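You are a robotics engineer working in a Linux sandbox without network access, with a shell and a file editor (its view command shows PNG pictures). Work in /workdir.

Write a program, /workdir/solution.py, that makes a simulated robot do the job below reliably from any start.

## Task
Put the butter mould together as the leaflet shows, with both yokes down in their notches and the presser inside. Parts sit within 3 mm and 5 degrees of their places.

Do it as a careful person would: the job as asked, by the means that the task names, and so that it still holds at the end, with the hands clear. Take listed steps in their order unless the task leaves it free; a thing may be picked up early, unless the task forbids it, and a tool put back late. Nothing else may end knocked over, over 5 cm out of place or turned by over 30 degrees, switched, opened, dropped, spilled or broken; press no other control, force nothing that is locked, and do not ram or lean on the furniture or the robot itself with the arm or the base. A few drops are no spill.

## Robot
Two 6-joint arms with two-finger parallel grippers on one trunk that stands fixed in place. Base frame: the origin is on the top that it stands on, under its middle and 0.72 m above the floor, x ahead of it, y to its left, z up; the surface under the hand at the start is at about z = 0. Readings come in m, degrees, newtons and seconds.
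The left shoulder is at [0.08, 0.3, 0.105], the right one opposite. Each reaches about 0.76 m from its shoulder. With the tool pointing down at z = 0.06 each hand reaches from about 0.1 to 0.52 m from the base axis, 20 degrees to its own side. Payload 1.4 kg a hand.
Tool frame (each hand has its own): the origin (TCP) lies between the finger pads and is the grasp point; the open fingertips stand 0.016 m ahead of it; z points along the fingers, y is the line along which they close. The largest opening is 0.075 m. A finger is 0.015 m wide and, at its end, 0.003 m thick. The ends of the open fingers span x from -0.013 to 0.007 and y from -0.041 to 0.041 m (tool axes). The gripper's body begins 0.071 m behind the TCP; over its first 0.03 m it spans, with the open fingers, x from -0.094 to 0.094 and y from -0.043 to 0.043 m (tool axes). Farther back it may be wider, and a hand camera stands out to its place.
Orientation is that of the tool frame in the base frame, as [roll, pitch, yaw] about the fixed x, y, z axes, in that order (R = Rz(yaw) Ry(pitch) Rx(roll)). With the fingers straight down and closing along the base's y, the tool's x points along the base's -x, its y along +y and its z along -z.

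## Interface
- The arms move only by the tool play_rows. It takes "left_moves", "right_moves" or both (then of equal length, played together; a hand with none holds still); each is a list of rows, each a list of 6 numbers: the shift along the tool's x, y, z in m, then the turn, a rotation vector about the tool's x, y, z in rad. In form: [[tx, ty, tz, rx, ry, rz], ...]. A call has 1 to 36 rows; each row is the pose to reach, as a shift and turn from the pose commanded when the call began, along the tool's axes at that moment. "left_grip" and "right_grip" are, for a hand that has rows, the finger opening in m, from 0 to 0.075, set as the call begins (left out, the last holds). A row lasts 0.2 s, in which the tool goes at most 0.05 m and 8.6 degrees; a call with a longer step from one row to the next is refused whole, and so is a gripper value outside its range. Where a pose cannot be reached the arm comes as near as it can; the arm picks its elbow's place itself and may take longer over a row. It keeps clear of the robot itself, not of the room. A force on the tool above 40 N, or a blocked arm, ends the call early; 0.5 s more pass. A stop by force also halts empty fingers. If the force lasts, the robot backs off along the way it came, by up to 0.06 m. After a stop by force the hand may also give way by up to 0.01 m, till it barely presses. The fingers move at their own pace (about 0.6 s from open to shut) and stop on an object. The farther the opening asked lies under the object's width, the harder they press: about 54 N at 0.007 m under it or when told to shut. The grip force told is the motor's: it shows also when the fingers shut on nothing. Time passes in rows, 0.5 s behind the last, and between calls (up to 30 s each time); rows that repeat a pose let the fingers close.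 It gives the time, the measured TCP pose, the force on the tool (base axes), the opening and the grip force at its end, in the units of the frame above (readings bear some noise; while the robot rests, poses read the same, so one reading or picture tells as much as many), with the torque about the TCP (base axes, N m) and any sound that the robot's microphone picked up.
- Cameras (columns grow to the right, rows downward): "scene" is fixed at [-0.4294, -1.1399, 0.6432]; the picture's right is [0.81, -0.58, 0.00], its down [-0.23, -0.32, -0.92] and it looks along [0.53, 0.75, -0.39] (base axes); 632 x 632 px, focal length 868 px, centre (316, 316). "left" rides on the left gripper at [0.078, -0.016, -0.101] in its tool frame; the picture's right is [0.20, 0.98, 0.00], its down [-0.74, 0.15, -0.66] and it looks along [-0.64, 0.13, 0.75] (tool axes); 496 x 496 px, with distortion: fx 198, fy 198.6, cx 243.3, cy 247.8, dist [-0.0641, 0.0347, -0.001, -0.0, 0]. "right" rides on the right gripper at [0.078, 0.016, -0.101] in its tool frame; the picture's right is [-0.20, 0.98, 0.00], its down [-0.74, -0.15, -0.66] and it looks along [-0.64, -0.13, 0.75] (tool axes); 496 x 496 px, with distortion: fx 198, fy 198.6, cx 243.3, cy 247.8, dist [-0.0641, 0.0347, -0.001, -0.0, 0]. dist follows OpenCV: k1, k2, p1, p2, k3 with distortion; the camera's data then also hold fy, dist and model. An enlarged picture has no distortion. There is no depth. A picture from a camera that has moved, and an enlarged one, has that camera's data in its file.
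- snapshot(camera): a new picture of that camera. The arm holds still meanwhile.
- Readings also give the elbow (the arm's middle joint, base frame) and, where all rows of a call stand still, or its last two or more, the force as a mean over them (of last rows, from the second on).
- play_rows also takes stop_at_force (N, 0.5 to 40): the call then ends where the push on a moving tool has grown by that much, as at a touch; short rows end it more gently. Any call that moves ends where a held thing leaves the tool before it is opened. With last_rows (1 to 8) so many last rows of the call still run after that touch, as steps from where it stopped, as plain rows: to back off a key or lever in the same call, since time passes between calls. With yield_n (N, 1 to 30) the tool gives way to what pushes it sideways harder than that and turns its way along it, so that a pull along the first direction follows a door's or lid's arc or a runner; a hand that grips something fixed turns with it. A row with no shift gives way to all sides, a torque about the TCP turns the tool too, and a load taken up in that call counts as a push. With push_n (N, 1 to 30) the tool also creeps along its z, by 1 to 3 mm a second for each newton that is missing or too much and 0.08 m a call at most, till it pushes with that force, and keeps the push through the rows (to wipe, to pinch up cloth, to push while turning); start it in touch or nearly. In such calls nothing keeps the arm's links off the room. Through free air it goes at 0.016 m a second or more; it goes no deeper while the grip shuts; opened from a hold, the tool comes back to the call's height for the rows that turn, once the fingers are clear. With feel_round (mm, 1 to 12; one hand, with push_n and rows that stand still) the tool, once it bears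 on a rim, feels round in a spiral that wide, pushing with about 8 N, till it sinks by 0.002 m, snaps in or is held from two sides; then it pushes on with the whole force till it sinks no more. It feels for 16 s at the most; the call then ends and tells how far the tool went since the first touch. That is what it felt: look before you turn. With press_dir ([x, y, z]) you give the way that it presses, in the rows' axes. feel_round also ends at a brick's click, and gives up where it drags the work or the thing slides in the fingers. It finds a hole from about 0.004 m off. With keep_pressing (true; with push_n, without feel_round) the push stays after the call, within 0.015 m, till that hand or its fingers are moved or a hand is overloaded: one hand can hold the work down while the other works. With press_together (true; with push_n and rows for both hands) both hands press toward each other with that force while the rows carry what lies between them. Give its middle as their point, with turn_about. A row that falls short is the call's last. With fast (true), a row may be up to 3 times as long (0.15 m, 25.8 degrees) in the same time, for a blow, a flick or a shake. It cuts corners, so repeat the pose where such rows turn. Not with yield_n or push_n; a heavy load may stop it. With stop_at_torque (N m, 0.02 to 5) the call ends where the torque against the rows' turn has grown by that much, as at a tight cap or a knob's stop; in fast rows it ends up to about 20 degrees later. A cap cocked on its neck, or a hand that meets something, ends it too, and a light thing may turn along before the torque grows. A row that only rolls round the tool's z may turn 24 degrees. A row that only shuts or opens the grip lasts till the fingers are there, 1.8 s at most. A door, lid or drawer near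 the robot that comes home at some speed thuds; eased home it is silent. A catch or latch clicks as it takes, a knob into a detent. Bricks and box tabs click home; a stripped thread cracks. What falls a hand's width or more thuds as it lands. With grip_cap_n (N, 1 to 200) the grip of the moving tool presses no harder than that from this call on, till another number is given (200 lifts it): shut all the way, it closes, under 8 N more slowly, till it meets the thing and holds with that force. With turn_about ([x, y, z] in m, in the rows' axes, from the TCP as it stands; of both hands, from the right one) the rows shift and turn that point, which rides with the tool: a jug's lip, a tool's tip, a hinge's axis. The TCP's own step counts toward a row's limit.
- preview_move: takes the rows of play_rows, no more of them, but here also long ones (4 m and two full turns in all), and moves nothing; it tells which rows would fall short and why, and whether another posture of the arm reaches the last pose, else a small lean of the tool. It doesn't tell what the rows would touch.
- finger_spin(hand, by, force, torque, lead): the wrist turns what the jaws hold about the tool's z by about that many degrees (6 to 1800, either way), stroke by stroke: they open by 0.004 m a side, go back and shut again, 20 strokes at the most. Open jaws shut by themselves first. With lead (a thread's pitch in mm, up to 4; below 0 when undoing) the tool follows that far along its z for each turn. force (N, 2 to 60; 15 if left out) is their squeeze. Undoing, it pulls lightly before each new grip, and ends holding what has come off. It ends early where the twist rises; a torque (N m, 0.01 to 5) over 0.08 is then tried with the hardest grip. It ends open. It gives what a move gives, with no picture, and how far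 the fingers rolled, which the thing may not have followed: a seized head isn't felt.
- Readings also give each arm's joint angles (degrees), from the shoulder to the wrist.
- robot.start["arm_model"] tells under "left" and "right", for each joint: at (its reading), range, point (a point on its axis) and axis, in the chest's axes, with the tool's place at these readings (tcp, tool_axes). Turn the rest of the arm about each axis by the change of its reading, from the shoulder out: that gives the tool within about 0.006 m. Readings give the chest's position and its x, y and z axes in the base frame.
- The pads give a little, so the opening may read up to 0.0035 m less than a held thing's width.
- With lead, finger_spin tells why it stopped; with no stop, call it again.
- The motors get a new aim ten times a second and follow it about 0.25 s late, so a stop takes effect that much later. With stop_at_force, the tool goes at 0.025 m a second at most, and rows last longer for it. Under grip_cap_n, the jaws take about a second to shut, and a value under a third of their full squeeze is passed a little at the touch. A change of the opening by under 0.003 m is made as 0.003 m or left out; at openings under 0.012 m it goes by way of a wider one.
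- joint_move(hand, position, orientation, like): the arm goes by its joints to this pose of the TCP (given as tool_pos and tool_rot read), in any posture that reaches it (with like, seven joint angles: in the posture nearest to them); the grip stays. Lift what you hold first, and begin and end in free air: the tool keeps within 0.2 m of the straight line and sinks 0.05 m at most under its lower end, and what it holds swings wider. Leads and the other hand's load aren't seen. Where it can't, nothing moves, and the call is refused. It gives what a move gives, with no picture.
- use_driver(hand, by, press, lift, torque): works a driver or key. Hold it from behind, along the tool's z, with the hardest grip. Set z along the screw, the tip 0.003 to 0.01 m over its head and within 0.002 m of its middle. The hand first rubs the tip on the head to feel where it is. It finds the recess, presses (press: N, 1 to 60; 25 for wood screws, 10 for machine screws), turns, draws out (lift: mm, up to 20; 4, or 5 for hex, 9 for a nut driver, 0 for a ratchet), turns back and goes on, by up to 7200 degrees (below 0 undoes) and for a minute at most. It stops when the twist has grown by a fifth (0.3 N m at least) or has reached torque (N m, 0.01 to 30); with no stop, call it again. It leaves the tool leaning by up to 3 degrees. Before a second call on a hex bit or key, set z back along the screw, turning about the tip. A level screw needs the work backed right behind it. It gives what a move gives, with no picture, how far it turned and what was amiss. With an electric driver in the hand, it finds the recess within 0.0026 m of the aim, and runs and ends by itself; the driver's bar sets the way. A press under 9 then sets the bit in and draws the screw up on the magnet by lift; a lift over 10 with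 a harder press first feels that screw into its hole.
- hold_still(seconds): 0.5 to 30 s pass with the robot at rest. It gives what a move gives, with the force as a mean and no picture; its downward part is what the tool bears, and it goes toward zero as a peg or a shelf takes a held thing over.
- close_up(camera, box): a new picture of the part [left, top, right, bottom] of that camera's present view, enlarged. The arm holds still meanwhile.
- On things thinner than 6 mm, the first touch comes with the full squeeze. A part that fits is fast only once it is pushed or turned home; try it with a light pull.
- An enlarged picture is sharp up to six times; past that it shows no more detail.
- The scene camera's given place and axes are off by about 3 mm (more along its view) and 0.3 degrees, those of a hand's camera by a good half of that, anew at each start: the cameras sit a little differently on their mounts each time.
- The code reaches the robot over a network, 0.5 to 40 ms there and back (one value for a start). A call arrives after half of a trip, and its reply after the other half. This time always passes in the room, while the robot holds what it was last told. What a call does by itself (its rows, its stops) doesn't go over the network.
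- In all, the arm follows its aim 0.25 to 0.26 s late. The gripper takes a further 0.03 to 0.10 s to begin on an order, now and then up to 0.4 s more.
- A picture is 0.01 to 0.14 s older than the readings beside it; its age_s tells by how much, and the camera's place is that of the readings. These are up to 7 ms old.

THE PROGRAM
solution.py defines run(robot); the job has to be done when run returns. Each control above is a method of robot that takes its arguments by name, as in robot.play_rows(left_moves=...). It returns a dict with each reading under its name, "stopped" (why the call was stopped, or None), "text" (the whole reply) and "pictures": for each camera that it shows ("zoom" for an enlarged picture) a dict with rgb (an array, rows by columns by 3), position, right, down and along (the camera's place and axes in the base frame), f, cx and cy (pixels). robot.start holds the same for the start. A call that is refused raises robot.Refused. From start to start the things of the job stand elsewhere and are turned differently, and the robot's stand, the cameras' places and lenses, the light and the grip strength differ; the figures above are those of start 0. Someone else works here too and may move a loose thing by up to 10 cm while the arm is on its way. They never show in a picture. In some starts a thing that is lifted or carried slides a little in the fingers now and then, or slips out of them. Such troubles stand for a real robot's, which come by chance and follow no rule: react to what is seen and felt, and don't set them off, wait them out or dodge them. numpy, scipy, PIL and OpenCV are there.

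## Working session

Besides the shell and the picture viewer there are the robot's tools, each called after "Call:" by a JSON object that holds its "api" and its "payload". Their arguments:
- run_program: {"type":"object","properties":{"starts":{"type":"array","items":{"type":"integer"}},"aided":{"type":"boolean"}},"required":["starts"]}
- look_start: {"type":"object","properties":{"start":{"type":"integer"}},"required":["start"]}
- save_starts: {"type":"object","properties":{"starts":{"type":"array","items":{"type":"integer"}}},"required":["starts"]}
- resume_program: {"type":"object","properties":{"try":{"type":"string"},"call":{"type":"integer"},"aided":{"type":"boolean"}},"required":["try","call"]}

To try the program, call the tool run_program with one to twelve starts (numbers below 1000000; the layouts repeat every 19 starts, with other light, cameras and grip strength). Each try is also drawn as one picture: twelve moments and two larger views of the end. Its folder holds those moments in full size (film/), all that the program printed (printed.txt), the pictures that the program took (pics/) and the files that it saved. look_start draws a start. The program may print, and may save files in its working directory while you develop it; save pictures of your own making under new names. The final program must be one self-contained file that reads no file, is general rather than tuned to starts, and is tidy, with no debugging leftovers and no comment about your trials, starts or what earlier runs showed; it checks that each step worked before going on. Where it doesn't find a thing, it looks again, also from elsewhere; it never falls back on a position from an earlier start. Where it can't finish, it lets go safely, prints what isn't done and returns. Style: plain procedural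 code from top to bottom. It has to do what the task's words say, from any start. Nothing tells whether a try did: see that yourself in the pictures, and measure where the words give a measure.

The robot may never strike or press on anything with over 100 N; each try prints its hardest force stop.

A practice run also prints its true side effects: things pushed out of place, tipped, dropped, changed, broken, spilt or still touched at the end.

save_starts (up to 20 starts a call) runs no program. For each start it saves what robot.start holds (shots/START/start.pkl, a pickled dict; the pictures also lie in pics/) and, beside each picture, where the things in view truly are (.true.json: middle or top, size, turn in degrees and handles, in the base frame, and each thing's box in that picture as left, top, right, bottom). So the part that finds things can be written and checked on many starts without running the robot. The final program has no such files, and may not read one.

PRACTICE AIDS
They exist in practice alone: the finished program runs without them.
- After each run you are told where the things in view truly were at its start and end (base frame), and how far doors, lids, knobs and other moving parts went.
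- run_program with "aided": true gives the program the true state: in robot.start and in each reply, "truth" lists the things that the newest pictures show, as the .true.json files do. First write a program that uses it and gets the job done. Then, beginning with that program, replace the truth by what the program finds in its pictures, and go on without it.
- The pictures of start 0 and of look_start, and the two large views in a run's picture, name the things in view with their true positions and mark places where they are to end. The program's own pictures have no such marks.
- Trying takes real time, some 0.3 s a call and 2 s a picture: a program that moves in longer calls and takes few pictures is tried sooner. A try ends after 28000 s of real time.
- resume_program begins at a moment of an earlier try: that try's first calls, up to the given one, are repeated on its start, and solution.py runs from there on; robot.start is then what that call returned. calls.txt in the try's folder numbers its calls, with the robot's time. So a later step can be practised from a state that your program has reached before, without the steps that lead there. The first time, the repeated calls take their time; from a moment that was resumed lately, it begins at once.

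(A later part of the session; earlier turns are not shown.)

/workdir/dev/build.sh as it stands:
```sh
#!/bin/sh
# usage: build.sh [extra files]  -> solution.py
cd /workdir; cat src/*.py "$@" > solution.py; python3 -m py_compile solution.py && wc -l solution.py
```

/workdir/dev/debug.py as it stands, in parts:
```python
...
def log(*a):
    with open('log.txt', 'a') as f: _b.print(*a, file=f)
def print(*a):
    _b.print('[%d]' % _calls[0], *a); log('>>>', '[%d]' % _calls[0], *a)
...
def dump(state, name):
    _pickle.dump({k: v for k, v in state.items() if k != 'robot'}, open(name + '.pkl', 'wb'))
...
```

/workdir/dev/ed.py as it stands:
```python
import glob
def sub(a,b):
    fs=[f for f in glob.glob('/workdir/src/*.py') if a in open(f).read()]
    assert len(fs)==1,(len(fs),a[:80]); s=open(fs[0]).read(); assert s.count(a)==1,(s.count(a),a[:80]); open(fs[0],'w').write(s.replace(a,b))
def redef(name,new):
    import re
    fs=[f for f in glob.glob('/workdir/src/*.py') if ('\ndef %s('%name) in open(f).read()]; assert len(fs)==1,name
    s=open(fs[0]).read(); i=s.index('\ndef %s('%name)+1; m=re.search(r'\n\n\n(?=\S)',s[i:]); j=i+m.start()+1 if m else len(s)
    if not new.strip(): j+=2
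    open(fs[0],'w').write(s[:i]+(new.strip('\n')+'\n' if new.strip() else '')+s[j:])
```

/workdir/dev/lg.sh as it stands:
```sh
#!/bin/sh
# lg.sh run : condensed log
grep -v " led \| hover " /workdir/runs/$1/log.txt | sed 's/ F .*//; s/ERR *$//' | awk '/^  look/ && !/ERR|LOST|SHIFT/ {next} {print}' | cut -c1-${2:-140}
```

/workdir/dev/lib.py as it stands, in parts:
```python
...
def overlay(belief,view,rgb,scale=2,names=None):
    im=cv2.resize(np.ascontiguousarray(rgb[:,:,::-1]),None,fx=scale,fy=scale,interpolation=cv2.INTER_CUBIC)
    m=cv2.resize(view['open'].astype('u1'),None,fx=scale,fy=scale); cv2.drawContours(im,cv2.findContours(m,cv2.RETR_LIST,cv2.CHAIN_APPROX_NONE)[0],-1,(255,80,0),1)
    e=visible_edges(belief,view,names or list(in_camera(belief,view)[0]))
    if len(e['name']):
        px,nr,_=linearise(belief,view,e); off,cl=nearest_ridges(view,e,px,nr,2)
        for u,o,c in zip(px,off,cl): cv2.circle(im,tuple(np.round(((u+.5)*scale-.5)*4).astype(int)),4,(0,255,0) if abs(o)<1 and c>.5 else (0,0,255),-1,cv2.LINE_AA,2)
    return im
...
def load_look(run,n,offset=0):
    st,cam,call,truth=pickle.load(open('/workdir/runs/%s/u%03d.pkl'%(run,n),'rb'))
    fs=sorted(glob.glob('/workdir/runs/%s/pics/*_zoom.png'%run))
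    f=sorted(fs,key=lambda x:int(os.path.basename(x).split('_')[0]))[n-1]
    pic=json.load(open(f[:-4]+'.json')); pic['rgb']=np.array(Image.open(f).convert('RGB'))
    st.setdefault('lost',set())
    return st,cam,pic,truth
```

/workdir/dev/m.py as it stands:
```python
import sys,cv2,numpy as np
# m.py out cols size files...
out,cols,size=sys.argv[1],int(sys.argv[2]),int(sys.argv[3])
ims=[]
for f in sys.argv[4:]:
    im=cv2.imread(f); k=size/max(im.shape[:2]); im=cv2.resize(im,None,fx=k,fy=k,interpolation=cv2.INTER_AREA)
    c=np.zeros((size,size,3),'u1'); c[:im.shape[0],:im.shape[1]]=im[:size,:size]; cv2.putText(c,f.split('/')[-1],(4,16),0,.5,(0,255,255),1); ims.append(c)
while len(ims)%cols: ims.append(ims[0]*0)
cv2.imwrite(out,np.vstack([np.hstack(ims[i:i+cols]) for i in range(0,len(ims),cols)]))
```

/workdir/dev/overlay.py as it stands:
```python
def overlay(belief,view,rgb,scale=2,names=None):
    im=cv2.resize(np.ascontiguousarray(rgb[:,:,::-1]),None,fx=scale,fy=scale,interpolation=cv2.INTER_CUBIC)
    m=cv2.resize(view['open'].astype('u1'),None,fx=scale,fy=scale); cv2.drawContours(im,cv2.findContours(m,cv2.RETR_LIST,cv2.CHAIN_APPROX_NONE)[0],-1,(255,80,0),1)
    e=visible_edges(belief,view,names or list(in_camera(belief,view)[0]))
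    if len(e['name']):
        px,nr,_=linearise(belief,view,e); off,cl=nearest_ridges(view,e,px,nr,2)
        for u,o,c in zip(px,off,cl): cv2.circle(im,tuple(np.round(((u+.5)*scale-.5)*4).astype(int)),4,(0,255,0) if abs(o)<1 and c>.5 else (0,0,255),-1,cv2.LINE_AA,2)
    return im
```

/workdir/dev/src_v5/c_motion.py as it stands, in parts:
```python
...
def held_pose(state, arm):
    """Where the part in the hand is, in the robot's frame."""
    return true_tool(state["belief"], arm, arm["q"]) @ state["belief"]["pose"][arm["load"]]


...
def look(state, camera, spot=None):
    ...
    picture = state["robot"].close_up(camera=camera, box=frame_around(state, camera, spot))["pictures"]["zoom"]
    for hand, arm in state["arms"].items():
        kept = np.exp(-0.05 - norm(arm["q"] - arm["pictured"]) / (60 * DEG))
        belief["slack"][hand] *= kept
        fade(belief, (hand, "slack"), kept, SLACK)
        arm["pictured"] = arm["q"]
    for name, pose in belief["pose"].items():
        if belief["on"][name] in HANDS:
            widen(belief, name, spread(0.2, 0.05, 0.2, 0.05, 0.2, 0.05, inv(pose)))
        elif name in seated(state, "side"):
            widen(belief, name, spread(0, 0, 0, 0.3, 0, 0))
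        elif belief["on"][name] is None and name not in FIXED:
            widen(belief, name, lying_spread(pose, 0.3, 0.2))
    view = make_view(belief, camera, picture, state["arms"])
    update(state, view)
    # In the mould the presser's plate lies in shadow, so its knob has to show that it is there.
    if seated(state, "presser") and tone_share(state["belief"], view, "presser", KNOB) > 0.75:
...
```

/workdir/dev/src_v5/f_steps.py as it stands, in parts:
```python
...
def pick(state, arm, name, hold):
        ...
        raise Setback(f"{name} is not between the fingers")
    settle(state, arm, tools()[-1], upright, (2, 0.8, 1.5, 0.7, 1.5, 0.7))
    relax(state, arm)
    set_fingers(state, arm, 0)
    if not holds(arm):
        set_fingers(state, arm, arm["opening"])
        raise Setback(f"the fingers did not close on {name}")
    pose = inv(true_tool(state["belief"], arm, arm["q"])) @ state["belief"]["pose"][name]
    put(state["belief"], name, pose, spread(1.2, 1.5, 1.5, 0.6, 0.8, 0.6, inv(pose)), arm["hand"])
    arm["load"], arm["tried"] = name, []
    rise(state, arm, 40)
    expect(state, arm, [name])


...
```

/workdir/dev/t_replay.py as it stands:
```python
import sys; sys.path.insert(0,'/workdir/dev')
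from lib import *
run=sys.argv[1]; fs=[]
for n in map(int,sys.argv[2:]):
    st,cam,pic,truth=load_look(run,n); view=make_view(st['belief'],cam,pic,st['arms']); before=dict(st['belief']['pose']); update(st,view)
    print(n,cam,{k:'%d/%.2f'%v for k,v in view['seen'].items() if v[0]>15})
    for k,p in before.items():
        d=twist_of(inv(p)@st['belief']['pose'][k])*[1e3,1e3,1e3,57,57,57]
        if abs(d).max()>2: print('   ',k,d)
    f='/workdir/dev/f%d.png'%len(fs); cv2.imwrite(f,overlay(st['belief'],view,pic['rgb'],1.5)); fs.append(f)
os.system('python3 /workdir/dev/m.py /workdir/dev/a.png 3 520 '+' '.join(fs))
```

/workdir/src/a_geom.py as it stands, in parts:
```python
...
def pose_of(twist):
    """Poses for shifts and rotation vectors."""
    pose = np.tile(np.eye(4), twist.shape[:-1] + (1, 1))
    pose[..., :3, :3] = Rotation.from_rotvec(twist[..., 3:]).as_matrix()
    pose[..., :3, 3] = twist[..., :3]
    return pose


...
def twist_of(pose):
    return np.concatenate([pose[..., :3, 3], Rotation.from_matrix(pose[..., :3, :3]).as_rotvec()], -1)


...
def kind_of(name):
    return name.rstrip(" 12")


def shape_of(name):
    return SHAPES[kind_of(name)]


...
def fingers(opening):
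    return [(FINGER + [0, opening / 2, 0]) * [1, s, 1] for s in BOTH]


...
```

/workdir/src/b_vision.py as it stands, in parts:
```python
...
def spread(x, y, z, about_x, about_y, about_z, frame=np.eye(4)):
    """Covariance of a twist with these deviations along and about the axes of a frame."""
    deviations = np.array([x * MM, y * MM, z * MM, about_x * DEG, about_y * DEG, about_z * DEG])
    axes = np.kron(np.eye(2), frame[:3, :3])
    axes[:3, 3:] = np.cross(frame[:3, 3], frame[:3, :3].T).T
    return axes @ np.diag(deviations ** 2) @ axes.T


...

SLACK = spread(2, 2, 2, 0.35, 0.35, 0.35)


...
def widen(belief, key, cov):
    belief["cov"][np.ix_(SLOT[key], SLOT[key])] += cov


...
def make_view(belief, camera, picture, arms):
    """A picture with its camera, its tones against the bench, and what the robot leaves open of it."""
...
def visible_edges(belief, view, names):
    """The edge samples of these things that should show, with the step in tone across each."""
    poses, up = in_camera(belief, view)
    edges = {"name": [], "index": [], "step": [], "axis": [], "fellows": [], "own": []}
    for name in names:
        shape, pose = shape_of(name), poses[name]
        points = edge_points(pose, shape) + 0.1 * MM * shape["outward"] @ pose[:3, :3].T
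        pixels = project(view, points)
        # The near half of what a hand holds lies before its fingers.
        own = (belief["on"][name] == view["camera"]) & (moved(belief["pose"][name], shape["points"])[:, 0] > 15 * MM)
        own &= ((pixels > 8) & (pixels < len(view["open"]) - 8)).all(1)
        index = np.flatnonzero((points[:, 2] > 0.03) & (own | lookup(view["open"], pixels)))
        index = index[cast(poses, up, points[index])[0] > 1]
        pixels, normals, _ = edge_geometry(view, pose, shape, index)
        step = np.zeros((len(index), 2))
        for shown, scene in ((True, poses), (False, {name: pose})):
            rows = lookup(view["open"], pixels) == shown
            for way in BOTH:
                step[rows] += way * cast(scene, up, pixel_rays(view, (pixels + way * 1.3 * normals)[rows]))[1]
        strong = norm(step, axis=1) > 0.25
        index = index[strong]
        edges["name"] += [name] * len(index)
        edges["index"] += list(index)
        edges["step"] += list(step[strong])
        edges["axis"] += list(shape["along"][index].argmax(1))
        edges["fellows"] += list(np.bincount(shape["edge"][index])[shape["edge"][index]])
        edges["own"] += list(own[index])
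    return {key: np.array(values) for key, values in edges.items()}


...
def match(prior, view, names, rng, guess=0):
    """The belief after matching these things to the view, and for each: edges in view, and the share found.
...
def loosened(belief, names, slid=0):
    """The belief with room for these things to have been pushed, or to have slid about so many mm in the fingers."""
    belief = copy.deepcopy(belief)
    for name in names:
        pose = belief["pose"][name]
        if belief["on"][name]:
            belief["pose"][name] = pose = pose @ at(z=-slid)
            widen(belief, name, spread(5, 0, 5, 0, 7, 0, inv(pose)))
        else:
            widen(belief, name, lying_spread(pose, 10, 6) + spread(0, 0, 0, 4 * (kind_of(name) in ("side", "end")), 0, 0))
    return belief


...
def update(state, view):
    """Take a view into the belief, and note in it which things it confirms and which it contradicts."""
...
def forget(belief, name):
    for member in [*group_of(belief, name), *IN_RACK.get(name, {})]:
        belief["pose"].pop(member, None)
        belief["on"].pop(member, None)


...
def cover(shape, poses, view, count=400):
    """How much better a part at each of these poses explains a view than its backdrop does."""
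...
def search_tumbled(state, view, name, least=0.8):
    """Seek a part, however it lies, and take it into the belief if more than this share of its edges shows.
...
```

```bash
cd /workdir; python3 - <<'E'
import sys; sys.path.insert(0,'/workdir/dev')
from ed import *
sub('''SLACK = spread(2, 2, 2, 0.35, 0.35, 0.35)
''','''def held_spread(name, pose, shift):
    """Covariance, in its own axes, of a part that may slide in the fingers. The presser may also roll between them."""
    return spread(shift, 0.05, shift, 0.05, 1.3 * shift, 0.05, inv(pose)) + spread(0, 0, 0, 0, 0, 1.3 * shift * (name == "presser"))


SLACK = spread(2, 2, 2, 0.35, 0.35, 0.35)
''')
sub('''widen(belief, name, spread(5, 0, 5, 0, 7, 0, inv(pose)))''','''widen(belief, name, held_spread(name, pose, 5))''')
sub('''widen(belief, name, spread(0.2, 0.05, 0.2, 0.05, 0.2, 0.05, inv(pose)))''','''widen(belief, name, held_spread(name, pose, 0.2))''')
sub('''spread(1.2, 1.5, 1.5, 0.6, 0.8, 0.6, inv(pose)), arm["hand"])''','''spread(0, 1.5, 0, 0.6, 0, 0.6, inv(pose)) + held_spread(name, pose, 1.2), arm["hand"])''')
E
python3 dev/t_replay.py 026_start38 87 88 89 90 92 96
cat > dev/t_seek.py <<'E'
import sys; sys.path.insert(0,'/workdir/dev')
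from lib import *
run,name=sys.argv[1:3]; fs=[]
for n in map(int,sys.argv[3:]):
    st,cam,pic,truth=load_look(run,n); view=make_view(st['belief'],cam,pic,st['arms']); forget(st['belief'],name); update(st,view)
    T=[t for t in truth if kind_of(name)[:5] in t['name'].split()[-1]]
    T=max(T,key=lambda t:t['tilt']) if T else None
    st['near']={name:np.array(T['centre'] if T else [.3,0,0])}
    L=[]; _m=matched_at
    def matched_at(b,v,nm,p,rng):
        r=_m(b,v,nm,p,rng); L.append('%d/%.2f/%.2f'%(r[1],r[2],cover(shape_of(nm),r[0]['pose'][nm][None],v)[0])); return r
    ok=search_tumbled(st,view,name); matched_at=_m
    if ok:
        p=st['belief']['pose'][name]; print(n,cam,'FOUND',((p@shape_of(name)['middle'])[:3,3]-st['near'][name])*1e3,'tilt %.0f/%s'%(np.degrees(np.arccos(p[2,2])),T and T['tilt']),L)
    else: print(n,cam,'no',L)
    f='/workdir/dev/f%d.png'%len(fs); cv2.imwrite(f,overlay(st['belief'],view,pic['rgb'],1.5)); fs.append(f)
os.system('python3 /workdir/dev/m.py /workdir/dev/a.png 3 520 '+' '.join(fs[:6]))
E
python3 dev/t_seek.py 026_start42 presser 84 86 87 93 94 100 101 103 104
```

```text
87 right {'presser': '140/0.94'}
88 right {'base': '140/0.60', 'side rack': '109/1.00', 'side 1': '89/0.83', 'side 2': '101/0.67', 'end 1': '46/0.76', 'presser': '132/0.28', 'yoke 1': '60/0.80', 'yoke 2': '65/0.38'}
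89 scene {'base': '90/0.86', 'side 1': '132/0.93', 'side 2': '86/0.90', 'end 1': '31/0.13', 'presser': '109/0.74', 'yoke 1': '40/0.95', 'yoke 2': '123/0.90'}
    presser [-5.98  2.31  3.21  0.81  2.23  4.75]
90 right {'base': '95/0.73', 'side rack': '113/0.96', 'side 1': '104/0.83', 'side 2': '89/0.52', 'end 1': '47/0.72', 'presser': '127/0.23', 'yoke 1': '38/0.76', 'yoke 2': '76/0.49'}
92 right {'base': '158/0.61', 'side rack': '116/0.98', 'side 1': '94/0.78', 'side 2': '97/0.42', 'end 1': '50/0.58', 'presser': '137/0.23', 'yoke 1': '62/0.82', 'yoke 2': '39/0.90'}
96 right {'base': '156/0.76', 'side rack': '106/0.98', 'side 1': '90/0.87', 'side 2': '70/0.71', 'end 1': '23/0.91', 'presser': '140/0.64', 'yoke 1': '44/0.98', 'yoke 2': '102/0.85'}
    presser [-2.53  1.34 -1.14  0.36  1.01  5.95]
84 right FOUND [-7.51 -3.09  7.41] tilt 109/109 []
86 right no []
87 right FOUND [-1.27 -1.43  1.9 ] tilt 111/109 []
93 right FOUND [-4.89 -3.55  3.32] tilt 109/109 []
94 right no []
100 right no []
101 right FOUND [-3.6  -2.12  2.35] tilt 108/109 []
103 right no []
104 right FOUND [-8.08 -4.3   7.12] tilt 109/109 []
```

```bash
cd /workdir; cat > dev/t_x.py <<'E'
import sys; sys.path.insert(0,'/workdir/dev')
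from lib import *
run='026_start38'; fs=[]
for n in (88,90,92):
    st,cam,pic,truth=load_look(run,n); view=make_view(st['belief'],cam,pic,st['arms']); b=st['belief']; names=[k for k in b['pose'] if k!='leaflet']
    for k in range(6):
        r,seen=match(loosened(b,['presser']),view,names,st['rng'])
        H0,H1=b['pose']['presser'],r['pose']['presser']
        print(n,cam,'%d/%.2f'%seen['presser'],twist_of(H1@inv(H0))*[1e3,1e3,1e3,57,57,57])
    c=copy.deepcopy(b); c['pose']['presser']=pose_of(np.array([.2,.4,-.7,-2,2.7,-4.1])/[1e3,1e3,1e3,57,57,57])@H0
    r2,seen=match(c,view,names,st['rng']); print('  true',seen['presser'])
    for x in (r,r2):
        f='/workdir/dev/f%d.png'%len(fs); cv2.imwrite(f,overlay(x,view,pic['rgb'],3)[150:750,450:1050]); fs.append(f)
os.system('python3 /workdir/dev/m.py /workdir/dev/a.png 3 520 '+' '.join(fs[::2]+fs[1::2]))
E
python3 dev/t_x.py
```

```text
88 right 132/0.43 [ 0.91  0.65  1.33 -1.44  1.11 -5.77]
88 right 132/0.47 [ 1.14  0.53  1.31 -1.5   0.98 -5.77]
88 right 132/0.48 [ 1.15  0.53  1.3  -1.5   0.97 -5.77]
88 right 132/0.51 [ 1.31  0.5   1.32 -1.51  0.87 -5.76]
88 right 132/0.48 [ 1.36  0.51  0.8  -1.47  1.   -5.65]
88 right 132/0.46 [ 1.14  0.53  1.24 -1.5   1.   -5.78]
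  true (np.int64(132), np.float64(0.6439393939393939))
90 right 131/0.25 [ 2.48  0.25 -4.2  -1.38  1.63 -5.11]
90 right 131/0.28 [ 2.52  0.27 -4.48 -1.34  1.73 -5.04]
90 right 132/0.33 [ 2.69  0.29 -5.19 -1.29  1.88 -4.88]
90 right 131/0.25 [ 2.54  0.26 -4.23 -1.35  1.61 -5.05]
90 right 131/0.30 [ 2.66  0.27 -4.45 -1.34  1.61 -5.08]
90 right 131/0.27 [ 2.54  0.26 -4.34 -1.36  1.67 -5.07]
  true (np.int64(119), np.float64(0.33613445378151263))
92 right 133/0.49 [ 1.47  0.73  1.57 -1.33  0.95 -5.32]
92 right 133/0.54 [ 1.72  0.73  1.45 -1.09  0.84 -4.55]
92 right 133/0.53 [ 1.72  0.73  1.49 -1.09  0.83 -4.57]
92 right 132/0.40 [ 0.89  0.69  1.92 -1.58  1.13 -6.13]
92 right 133/0.56 [ 1.7   0.73  1.4  -1.04  0.87 -4.42]
92 right 132/0.48 [ 1.6   0.72  1.55 -1.23  0.89 -4.99]
  true (np.int64(133), np.float64(0.6466165413533834))
```

View /workdir/dev/a.png

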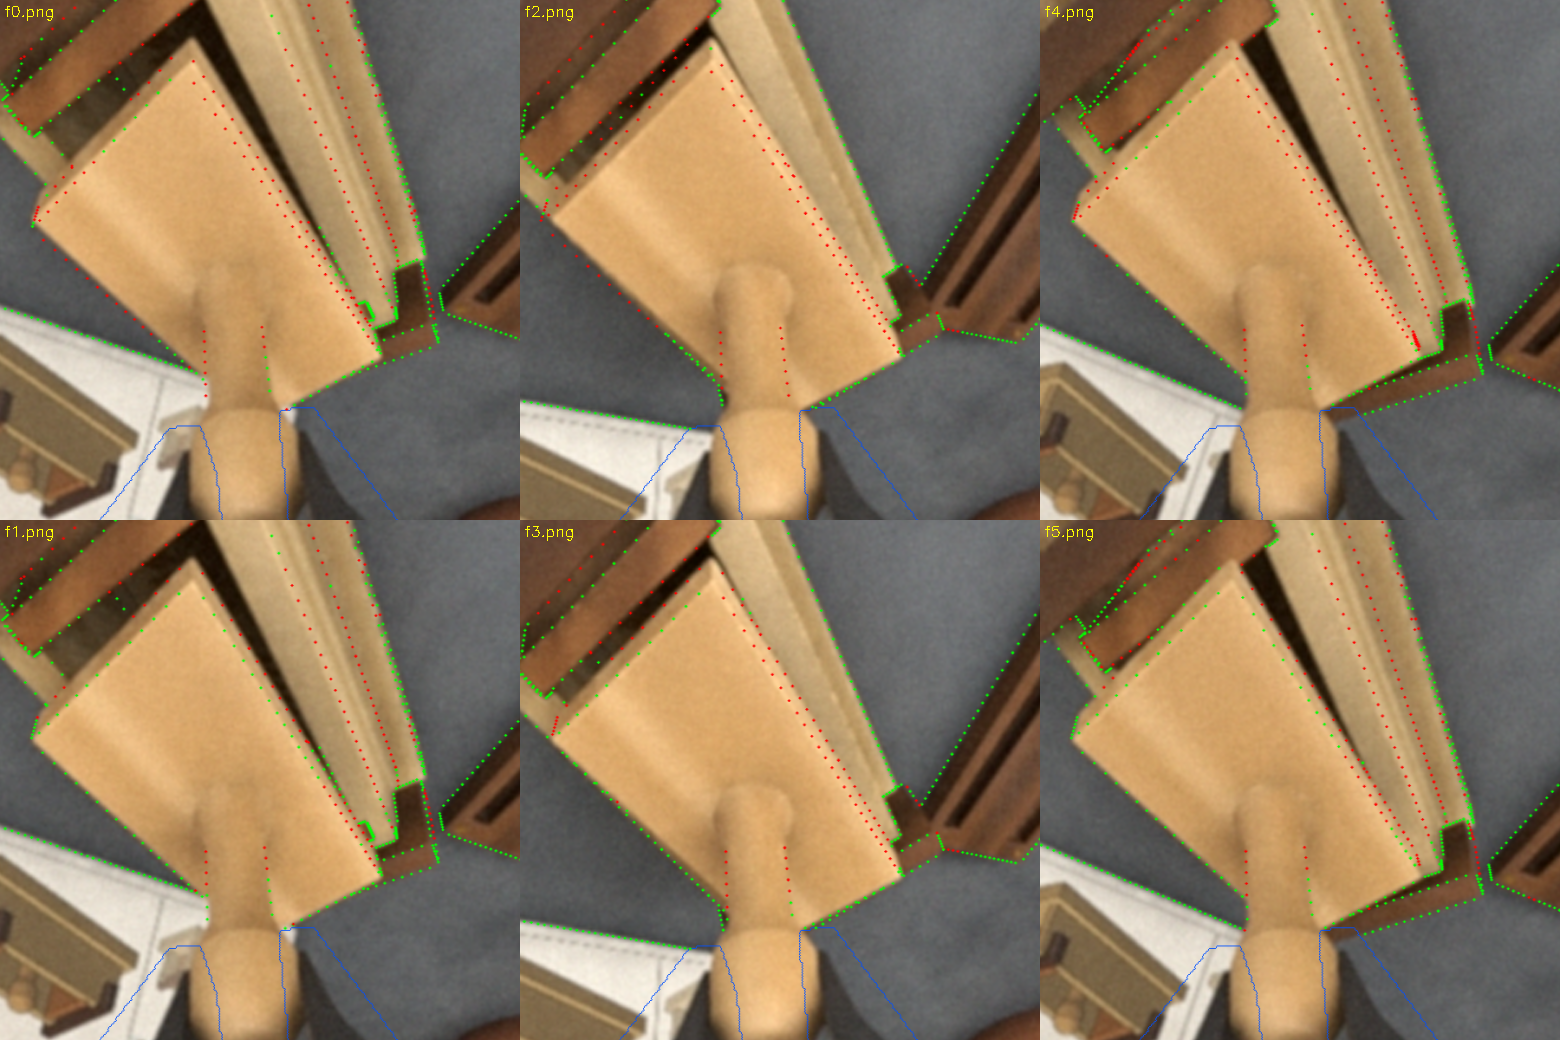

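```bash
cd /workdir; python3 - <<'E'
import sys; sys.path.insert(0,'/workdir/dev')
from ed import *
redef('held_spread','''
def held_spread(name, pose, shift):
    """Covariance, in its own axes, of a part that may slide in the fingers. The presser may also roll between them."""
    roll = shift if name == "presser" else 0.05
    return spread(shift, 0.05, shift, 0.5 * roll, 1.3 * shift, roll, inv(pose))
''')
sub('''        strong = norm(step, axis=1) > 0.25
''','''        strong = norm(step, axis=1) > np.where(shape["radii"][index, 0], 0.4, 0.25)
''')
E
python3 dev/t_replay.py 026_start38 87 88 89 90 92 94 96 | grep -o "^[0-9]* [a-z]*\|'presser': '[0-9./]*'\|presser \[.*" | tr '\n' ' '
cat > dev/x_drops.py <<'E'


# ===== forced drops (practice only) =====
import os as _os
_seed = int(abs(_time.time() * 1000)) % 100000
_drng = np.random.default_rng(_seed)
DROP_KINDS = eval(open('/workdir/dev/dropkinds').read())
_todrop = {k: 1 for k in DROP_KINDS}
_skip = {k: int(_drng.integers(0, 1 if k == 'presser' else 2)) for k in DROP_KINDS}
_play = play
_drop_at = [None]
def play(state, arm, aims, opening=None):
    if _drop_at[0] is not None and arm['load']:
        k = max(1, int(len(aims) * _drop_at[0])); _drop_at[0] = None
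        _play(state, arm, aims[:k])
        p = held_pose(state, arm); log('DROP', arm['load'], 'at', p[:3, 3] * 1e3, 'call', _calls[0])
        state['robot'].play_rows(**{arm['hand'] + '_moves': [[0] * 6] * 3, arm['hand'] + '_grip': min(arm['thickness'] + .006, .075)})
        try: _play(state, arm, [arm['aim']] * 4, 0)
        finally: dump(state, 'drop%03d' % _calls[0])
        return
    return _play(state, arm, aims, opening)
_travel = travel
def travel(state, arm, goal, opening=None):
    k = arm['load'] and kind_of(arm['load'])
    if k and _todrop.get(k):
        if _skip[k]: _skip[k] -= 1
        else: _todrop[k] -= 1; _drop_at[0] = _drng.uniform(0.02, 0.85) ** 1.3
    try: _travel(state, arm, goal, opening)
    finally: _drop_at[0] = None
E
echo "('side','end','yoke','presser')" > dev/dropkinds
grep -h "left the tool" runs/0{1[5-9],2[0-6]}_*/printed.txt | cut -c1-60 | sort | uniq -c | head -30
```

```text
87 right 'presser': '126/0.98' 88 right 'presser': '122/0.63'   presser [-3.66  3.39  1.33  2.27  3.04  3.51] 89 scene 'presser': '75/0.65'   presser [-4.31  2.66  1.18  1.48  2.08  5.1 ] 90 right 'presser': '99/0.43' 92 right 'presser': '121/0.69'   presser [-3.85  3.17  0.94  1.94  2.45  4.69] 94 right 'presser': '120/0.68'   presser [-3.45  3.13  1.05  2.08  2.9   3.73] 96 right 'presser': '128/0.88'   presser [-3.63  2.65  0.55  1.65  2.07  4.7 ]       1 [180]   !! play_rows stopped in row 5 (left hand): the held 
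      1 [217]   !! play_rows stopped in row 7 (left hand): the held 
      1 [226]   !! play_rows stopped in row 8 (right hand): the held
      1 [245]   !! play_rows stopped in row 10 (right hand): the hel
      1 [256]   !! play_rows stopped in row 5 (right hand): the held
      1 [25]   !! play_rows stopped in row 7 (right hand): the held 
      1 [33]   !! play_rows stopped in row 8 (right hand): the held 
      1 [56]   !! play_rows stopped in row 8 (left hand): the held t
```

```bash
cd /workdir; sed -i 's/k = max(1, int(len(aims) \* _drop_at\[0\])); _drop_at/k = min(_drop_at[0], len(aims) - 3); _drop_at/; s/_drng.uniform(0.02, 0.85) \*\* 1.3/int(_drng.integers(3, 12))/' dev/x_drops.py; grep -n "_drop_at" dev/x_drops.py; dev/build.sh dev/debug.py dev/x_drops.py
```

```text
11:_drop_at = [None]
13:    if _drop_at[0] is not None and arm['load']:
14:        k = min(_drop_at[0], len(aims) - 3); _drop_at[0] = None
27:        else: _todrop[k] -= 1; _drop_at[0] = int(_drng.integers(3, 12))
29:    finally: _drop_at[0] = None
2145 solution.py
```

Call:
{"api": "run_program", "payload": {"starts": [45,46,47,48,49,50], "aided": true}}

```text
start 45: the program ran to its end; ended at 1079 s after 558 calls; force stops 0; side effects: bm presser was dropped, not set down; bm side0 was dropped, not set down; picture: runs/027_start45/film.png
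truly, at the start (base frame, m): carved mould base middle [0.25, -0.216, 0.011], turned 164.0 degrees; mould side middle [0.295, 0.018, 0.046], turned 0.0 degrees; mould end middle [0.275, -0.434, 0.046], turned -90.0 degrees; mould yoke middle [0.346, 0.202, 0.019], turned -80.0 degrees; mould side middle [0.295, -0.038, 0.046], turned 0.0 degrees; mould end middle [0.275, -0.486, 0.046], turned -90.0 degrees; mould yoke middle [0.392, -0.097, 0.019], turned 74.0 degrees; butter presser middle [0.329, -0.575, 0.05], turned -160.0 degrees; cream crock middle [0.635, 0.25, 0.075], turned -90.0 degrees; leaflet middle [0.571, -0.348, 0.133], turned -88.0 degrees
truly, at the end (base frame, m): carved mould base middle [0.257, -0.217, 0.011], turned 164.0 degrees; mould side middle [0.247, -0.252, 0.05], turned 164.0 degrees; mould end middle [0.199, -0.202, 0.05], turned -16.0 degrees; mould yoke middle [0.182, -0.196, 0.076], turned 165.0 degrees; mould side middle [0.266, -0.182, 0.05], turned -16.0 degrees; mould end middle [0.315, -0.233, 0.05], turned -16.0 degrees; mould yoke middle [0.332, -0.238, 0.076], turned -15.0 degrees; butter presser middle [0.255, -0.218, 0.072], turned -16.0 degrees
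[80]   !! play_rows None ['heard: thud']
[81] Setback: side 1 has left the fingers
[94] Setback: side 1 is not between the fingers
[101] Setback: side 1 is not seen where it should be
[113] Setback: side 1 is not between the fingers
[125] Setback: side 1 is not between the fingers
[141] Setback: side 1 is not between the fingers
[155] Setback: side 1 is not between the fingers
[288] Setback: no grasp found for end 1
[304]   !! play_rows None ['heard: thud']
[305] Setback: end 1 has left the fingers
[360]   !! play_rows None ['heard: thud']
[361] Setback: yoke 2 has left the fingers
[391] Setback: no grasp found for yoke 2
[394] Setback: no grasp found for yoke 2
[396] Setback: no grasp found for yoke 2
[398] Setback: no grasp found for yoke 2
[521]   !! play_rows None ['heard: thud']
[522] Setback: presser has left the fingers
[558] The mould is put together.

start 46: the program ran to its end; ended at 1400 s after 568 calls; force stops 0; side effects: none; picture: runs/027_start46/film.png
truly, at the start (base frame, m): carved mould base middle [0.319, -0.154, 0.011], turned 117.0 degrees; mould side middle [0.345, 0.118, 0.046], turned 0.0 degrees; mould end middle [0.325, -0.334, 0.046], turned -90.0 degrees; mould yoke middle [0.148, 0.163, 0.019], turned -57.0 degrees; mould side middle [0.345, 0.062, 0.046], turned 0.0 degrees; mould end middle [0.325, -0.386, 0.046], turned -90.0 degrees; mould yoke middle [0.443, 0.243, 0.019], turned -61.0 degrees; butter presser middle [0.326, -0.543, 0.05], turned 92.0 degrees; cream crock middle [0.685, 0.35, 0.075], turned -90.0 degrees; leaflet middle [0.658, -0.111, 0.133], turned -100.0 degrees; butter crock middle [0.695, -0.61, 0.045], turned -90.0 degrees
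truly, at the end (base frame, m): carved mould base middle [0.315, -0.152, 0.011], turned 116.0 degrees; mould side middle [0.347, -0.136, 0.05], turned -64.0 degrees; mould end middle [0.288, -0.098, 0.05], turned -64.0 degrees; mould yoke middle [0.148, 0.163, 0.019], turned -57.0 degrees; mould side middle [0.282, -0.168, 0.05], turned 116.0 degrees; mould end middle [0.341, -0.206, 0.05], turned -64.0 degrees; mould yoke middle [0.403, 0.129, 0.025], turned -67.0 degrees; butter presser middle [0.326, -0.543, 0.05], turned 92.0 degrees
[35]   !! play_rows None ['heard: thud']
[36] Setback: side 2 has left the fingers
[175] Setback: end 1 has left the fingers
[186] Setback: no grasp found for end 1
[191] Setback: no grasp found for end 1
[257]   !! play_rows None ['heard: thud']
[258] Setback: yoke 1 has left the fingers
[302] Setback: yoke 1 is not found
[346] Setback: yoke 1 is not found
[390] Setback: yoke 1 is not found
[434] Setback: yoke 1 is not found
[478] Setback: yoke 1 is not found
[522] Setback: yoke 1 is not found
[566] Setback: yoke 1 is not found
[568] Not done: yoke 1, yoke 2, presser

start 47: the program ran to its end; ended at 660 s after 355 calls; force stops 0; side effects: none; picture: runs/027_start47/film.png
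truly, at the start (base frame, m): carved mould base middle [0.231, -0.067, 0.011], turned -161.0 degrees; mould side middle [0.345, 0.168, 0.046], turned 0.0 degrees; mould end middle [0.325, -0.284, 0.046], turned -90.0 degrees; mould yoke middle [0.337, 0.252, 0.019], turned -76.0 degrees; mould side middle [0.345, 0.112, 0.046], turned 0.0 degrees; mould end middle [0.325, -0.336, 0.046], turned -90.0 degrees; mould yoke middle [0.309, 0.331, 0.019], turned 131.0 degrees; butter presser middle [0.437, -0.157, 0.05], turned 92.0 degrees; cream crock middle [0.685, 0.4, 0.075], turned -90.0 degrees; leaflet middle [0.637, 0.01, 0.133], turned -77.0 degrees; butter crock middle [0.695, -0.56, 0.045], turned -90.0 degrees
truly, at the end (base frame, m): carved mould base middle [0.234, -0.065, 0.011], turned -163.0 degrees; mould side middle [0.223, -0.031, 0.05], turned 17.0 degrees; mould end middle [0.176, -0.083, 0.05], turned 17.0 degrees; mould yoke middle [0.159, -0.088, 0.076], turned -163.0 degrees; mould side middle [0.244, -0.1, 0.05], turned -163.0 degrees; mould end middle [0.291, -0.048, 0.05], turned 17.0 degrees; mould yoke middle [0.308, -0.042, 0.076], turned 17.0 degrees; butter presser middle [0.234, -0.065, 0.072], turned -163.0 degrees
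[61]   !! play_rows None ['heard: thud']
[62] Setback: side 2 has left the fingers
[172]   !! play_rows None ['heard: thud']
[173] Setback: end 2 has left the fingers
[272]   !! play_rows None ['heard: thud']
[273] Setback: yoke 2 has left the fingers
[320]   !! play_rows None ['heard: thud']
[321] Setback: presser has left the fingers
[355] The mould is put together.

start 48: the program ran to its end; ended at 213 s after 94 calls; force stops 0; side effects: none; picture: runs/027_start48/film.png
truly, at the start (base frame, m): carved mould base middle [0.35, -0.279, 0.011], turned -55.0 degrees; mould side middle [0.295, 0.018, 0.046], turned 0.0 degrees; mould end middle [0.275, -0.434, 0.046], turned -90.0 degrees; mould yoke middle [0.392, 0.077, 0.019], turned -76.0 degrees; mould side middle [0.295, -0.038, 0.046], turned 0.0 degrees; mould end middle [0.275, -0.486, 0.046], turned -90.0 degrees; mould yoke middle [0.227, 0.156, 0.019], turned -179.0 degrees; butter presser middle [0.349, -0.623, 0.05], turned 8.0 degrees; leaflet middle [0.576, -0.373, 0.133], turned -90.0 degrees; cream crock middle [0.635, 0.25, 0.075], turned -90.0 degrees
truly, at the end (base frame, m): carved mould base middle [0.349, -0.282, 0.011], turned -54.0 degrees; mould side middle [0.327, -0.085, 0.058], turned -89.0 degrees; mould end middle [0.275, -0.434, 0.046], turned -90.0 degrees; mould yoke middle [0.397, 0.089, 0.007], turned 103.0 degrees; mould side middle [0.379, -0.262, 0.05], turned -54.0 degrees; mould end middle [0.275, -0.486, 0.046], turned -90.0 degrees; mould yoke middle [0.227, 0.156, 0.019], turned -179.0 degrees; butter presser middle [0.349, -0.623, 0.05], turned 8.0 degrees
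[63]   !! play_rows None ['heard: thud']
[64] Setback: side 1 has left the fingers
[85] Setback: there is no room to set side 1 down
[85] Setback: there is no room to set side 1 down
[85] Setback: there is no room to set side 1 down
[85] Setback: there is no room to set side 1 down
[85] Setback: there is no room to set side 1 down
[85] Setback: there is no room to set side 1 down
[85] Setback: there is no room to set side 1 down
[94] Not done: side 1, end 1, end 2, yoke 1, yoke 2, presser

start 49: the program ran to its end; ended at 386 s after 201 calls; force stops 0; side effects: none; picture: runs/027_start49/film.png
truly, at the start (base frame, m): carved mould base middle [0.429, -0.135, 0.011], turned 175.0 degrees; mould side middle [0.345, 0.168, 0.046], turned 0.0 degrees; mould end middle [0.325, -0.284, 0.046], turned -90.0 degrees; mould yoke middle [0.359, 0.266, 0.019], turned 176.0 degrees; mould side middle [0.345, 0.112, 0.046], turned 0.0 degrees; mould end middle [0.325, -0.336, 0.046], turned -90.0 degrees; mould yoke middle [0.21, -0.036, 0.019], turned 84.0 degrees; butter presser middle [0.243, -0.546, 0.05], turned -10.0 degrees; cream crock middle [0.685, 0.4, 0.075], turned -90.0 degrees; leaflet middle [0.678, -0.115, 0.133], turned -93.0 degrees; butter crock middle [0.695, -0.56, 0.045], turned -90.0 degrees
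truly, at the end (base frame, m): carved mould base middle [0.429, -0.137, 0.011], turned 174.0 degrees; mould side middle [0.432, -0.101, 0.05], turned -6.0 degrees; mould end middle [0.345, -0.242, 0.034], turned -57.0 degrees; mould yoke middle [0.359, 0.266, 0.019], turned 176.0 degrees; mould side middle [0.425, -0.172, 0.05], turned 174.0 degrees; mould end middle [0.369, -0.13, 0.05], turned -6.0 degrees; mould yoke middle [0.21, -0.036, 0.019], turned 84.0 degrees; butter presser middle [0.243, -0.546, 0.05], turned -10.0 degrees
[31]   !! play_rows None ['heard: thud']
[32] Setback: side 2 has left the fingers
[179]   !! play_rows None ['heard: thud']
[180] Setback: end 1 has left the fingers
[188] Setback: no grasp found for end 1
[190] Setback: no grasp found for end 1
[192] Setback: no grasp found for end 1
[194] Setback: no grasp found for end 1
[196] Setback: no grasp found for end 1
[198] Setback: no grasp found for end 1
[200] Setback: no grasp found for end 1
[201] Not done: end 1, yoke 1, yoke 2, presser

start 50: the program ran to its end; ended at 1235 s after 547 calls; force stops 0; side effects: none; picture: runs/027_start50/film.png
truly, at the start (base frame, m): carved mould base middle [0.386, -0.007, 0.011], turned -29.0 degrees; mould side middle [0.345, 0.268, 0.046], turned 0.0 degrees; mould end middle [0.325, -0.184, 0.046], turned -90.0 degrees; mould yoke middle [0.138, 0.438, 0.019], turned 82.0 degrees; mould side middle [0.345, 0.212, 0.046], turned 0.0 degrees; mould end middle [0.325, -0.236, 0.046], turned -90.0 degrees; mould yoke middle [0.326, 0.374, 0.019], turned -25.0 degrees; butter presser middle [0.303, -0.376, 0.05], turned 55.0 degrees; butter crock middle [0.695, -0.46, 0.045], turned -90.0 degrees; cream crock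 middle [0.685, 0.5, 0.075], turned -90.0 degrees; leaflet middle [0.675, 0.05, 0.133], turned -95.0 degrees
truly, at the end (base frame, m): carved mould base middle [0.384, -0.008, 0.011], turned -29.0 degrees; mould side middle [0.366, -0.04, 0.05], turned 151.0 degrees; mould end middle [0.436, -0.038, 0.05], turned -29.0 degrees; mould yoke middle [0.288, 0.422, 0.007], turned -51.0 degrees; mould side middle [0.401, 0.023, 0.05], turned -29.0 degrees; mould end middle [0.331, 0.021, 0.05], turned -29.0 degrees; mould yoke middle [0.326, 0.374, 0.019], turned -25.0 degrees; butter presser middle [0.303, -0.376, 0.05], turned 55.0 degrees
[33]   !! play_rows None ['heard: thud']
[34] Setback: side 1 has left the fingers
[184] Setback: end 1 has left the fingers
[270]   !! play_rows None ['heard: thud, thud']
[271] Setback: yoke 2 has left the fingers
[310] Setback: yoke 2 is not found
[348] Setback: yoke 2 is not found
[386] Setback: yoke 2 is not found
[426] Setback: yoke 2 is not found
[467] Setback: yoke 2 is not found
[507] Setback: yoke 2 is not found
[546] Setback: yoke 2 is not found
[547] Not done: yoke 1, yoke 2, presser
```

```bash
cd /workdir; dev/lg.sh 027_start48 150 | sed -n '/DROP/,$p' | head -40; echo; dev/lg.sh 027_start49 150 | sed -n '/DROP end/,$p' | head -16; echo;  dev/lg.sh 027_start46 150 | sed -n '/DROP yoke/,$p' | head -14; echo; dev/lg.sh 027_start50 150 | sed -n '/DROP yoke/,$p' | head -14
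```

```text
DROP side 1 at [310.1 -60.5 154.7] call 62
>>> [63]   !! play_rows None ['heard: thud']
  base moved [-0. -0.] -0.0 q [ 57.   9.  77.  85.   3. -91.]
>>> [64] Setback: side 1 has left the fingers
   FOUND side 1 [356.8 -44.8  25. ] up [ -0. -10.   0.] 5.8s
TAKE side 1 right call 69 [ 88.8 -12.   74.5] [0. 1. 0.]
  look 25 c79 right base:202/0.44 LOST ['base'] 
STAND side 1 call 85
>>> [85] Setback: there is no room to set side 1 down
STAND side 1 call 85
>>> [85] Setback: there is no room to set side 1 down
STAND side 1 call 85
>>> [85] Setback: there is no room to set side 1 down
STAND side 1 call 85
>>> [85] Setback: there is no room to set side 1 down
STAND side 1 call 85
>>> [85] Setback: there is no room to set side 1 down
STAND side 1 call 85
>>> [85] Setback: there is no room to set side 1 down
STAND side 1 call 85
>>> [85] Setback: there is no room to set side 1 down
STAND side 1 call 85
   sought side 1 near [320.3 -65.9   0. ] 0.8s
  look 27 c92 right  LOST ['side 1']  ERR yoke1[ -4 -11  12] yoke1-tilt90/0
   sought side 1 near [ 322.8 -112.1   54.1] 5.0s
  look 28 c93 scene base:186/0.97 side2:124/0.51 side1:171/0.42 LOST ['side 1']  ERR yoke1[ -5 -11  12] yoke1-tilt90/0
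>>> [94] Not done: side 1, end 1, end 2, yoke 1, yoke 2, presser

DROP end 1 at [ 396.3 -204.6  137.1] call 178
>>> [179]   !! play_rows None ['heard: thud']
  base moved [-0.  0.] 0.0 q [ 16.   8.  80.  67.  -5. -12.]
>>> [180] Setback: end 1 has left the fingers
   sought end 1 near [ 339.  -243.1   35.6] 2.1s
  look 57 c182 right base:219/0.84 endrack:55/0.47 end2:46/0.54 LOST ['end 1']  ERR end2[ 24 112  15] end2-tilt90/1
   FOUND end 1 [ 345.4 -257.5   20.7] up [1.3 9.8 1.6] 2.3s
  look 58 c184 scene base:267/0.83   ERR end1[  6 -16 -13] end1-tilt90/81
   FOUND end 1 [ 341.5 -239.    27.4] up [10.  -0.1 -0.1] 3.4s
>>> [188] Setback: no grasp found for end 1
>>> [190] Setback: no grasp found for end 1
>>> [192] Setback: no grasp found for end 1
>>> [194] Setback: no grasp found for end 1
>>> [196] Setback: no grasp found for end 1
>>> [198] Setback: no grasp found for end 1
>>> [200] Setback: no grasp found for end 1

DROP yoke 1 at [371.4 145.3 114.3] call 256
>>> [257]   !! play_rows None ['heard: thud']
>>> [258] Setback: yoke 1 has left the fingers
   sought yoke 1 near [333.  119.3  30.8] 2.1s
  look 85 c260 left  LOST ['yoke 1']  ERR yoke2[-263   31   -6] yoke2-tilt90/0
   sought yoke 1 near [ 317.2 -150.3   53.4] 1.9s
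  look 86 c262 scene base:341/0.79 LOST ['yoke 1']  ERR yoke2[-262   30   -6] yoke2-tilt90/0
   sought yoke 1 near [ 322.2 -144.3   57.1] 1.4s
  look 87 c264 right base:239/0.88 LOST ['yoke 1']  ERR yoke2[-262   31   -6] yoke2-tilt90/0
   sought yoke 1 near [ 327.2 -143.9   47.2] 2.2s
  look 88 c266 right base:198/0.87 end2:46/0.59 LOST ['yoke 1']  ERR yoke2[-262   31   -6] yoke2-tilt90/0
   sought yoke 1 near [ 327.2 -143.9   47.2] 1.3s
  look 89 c269 left base:197/0.88 LOST ['yoke 1']  ERR yoke2[-262   31   -6] yoke2-tilt90/0 presser[ 9  0 -1]
   sought yoke 1 near [352.  -98.9  42.6] 1.9s

DROP yoke 2 at [225.7 502.8 201.5] call 269
>>> [270]   !! play_rows None ['heard: thud, thud']
  base moved [-0.  0.] -0.0 q [ 39. -10.  87.  85.  -6.  45.]
>>> [271] Setback: yoke 2 has left the fingers
   sought yoke 2 near [211.8 774.8  32.3] 2.3s
  look 88 c273 left  LOST ['yoke 2']  ERR yoke1[ 32 -47  12] yoke1-tilt90/0
   sought yoke 2 near [298.4 859.   56.1] 2.4s
  look 89 c275 scene base:304/0.71 LOST ['yoke 2']  ERR yoke1[ 33 -48  12] yoke1-tilt90/0
   sought yoke 2 near [284.3 829.1  56.3] 3.1s
  look 90 c276 scene  LOST ['yoke 2']  ERR yoke1[ 33 -48  12] yoke1-tilt90/0
   sought yoke 2 near [283.7 822.2  55. ] 2.4s
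  look 91 c277 scene  LOST ['yoke 2']  ERR yoke1[ 33 -48  12] yoke1-tilt90/0
   sought yoke 2 near [283.7 822.2  55. ] 0.9s
  look 92 c279 left base:149/0.79 side2:23/0.13 LOST ['yoke 2']  ERR yoke1[ 33 -48  12] yoke1-tilt90/0
```

```bash
cd /workdir; python3 dev/m.py dev/a.png 3 520 runs/027_start48/v023.jpg runs/027_start48/v026.jpg runs/027_start49/v059.jpg runs/027_start49/v060.jpg runs/027_start46/v085.jpg runs/027_start46/v086.jpg runs/027_start50/v088.jpg runs/027_start50/v089.jpg runs/027_start50/v093.jpg
```

```text
(no output)
```

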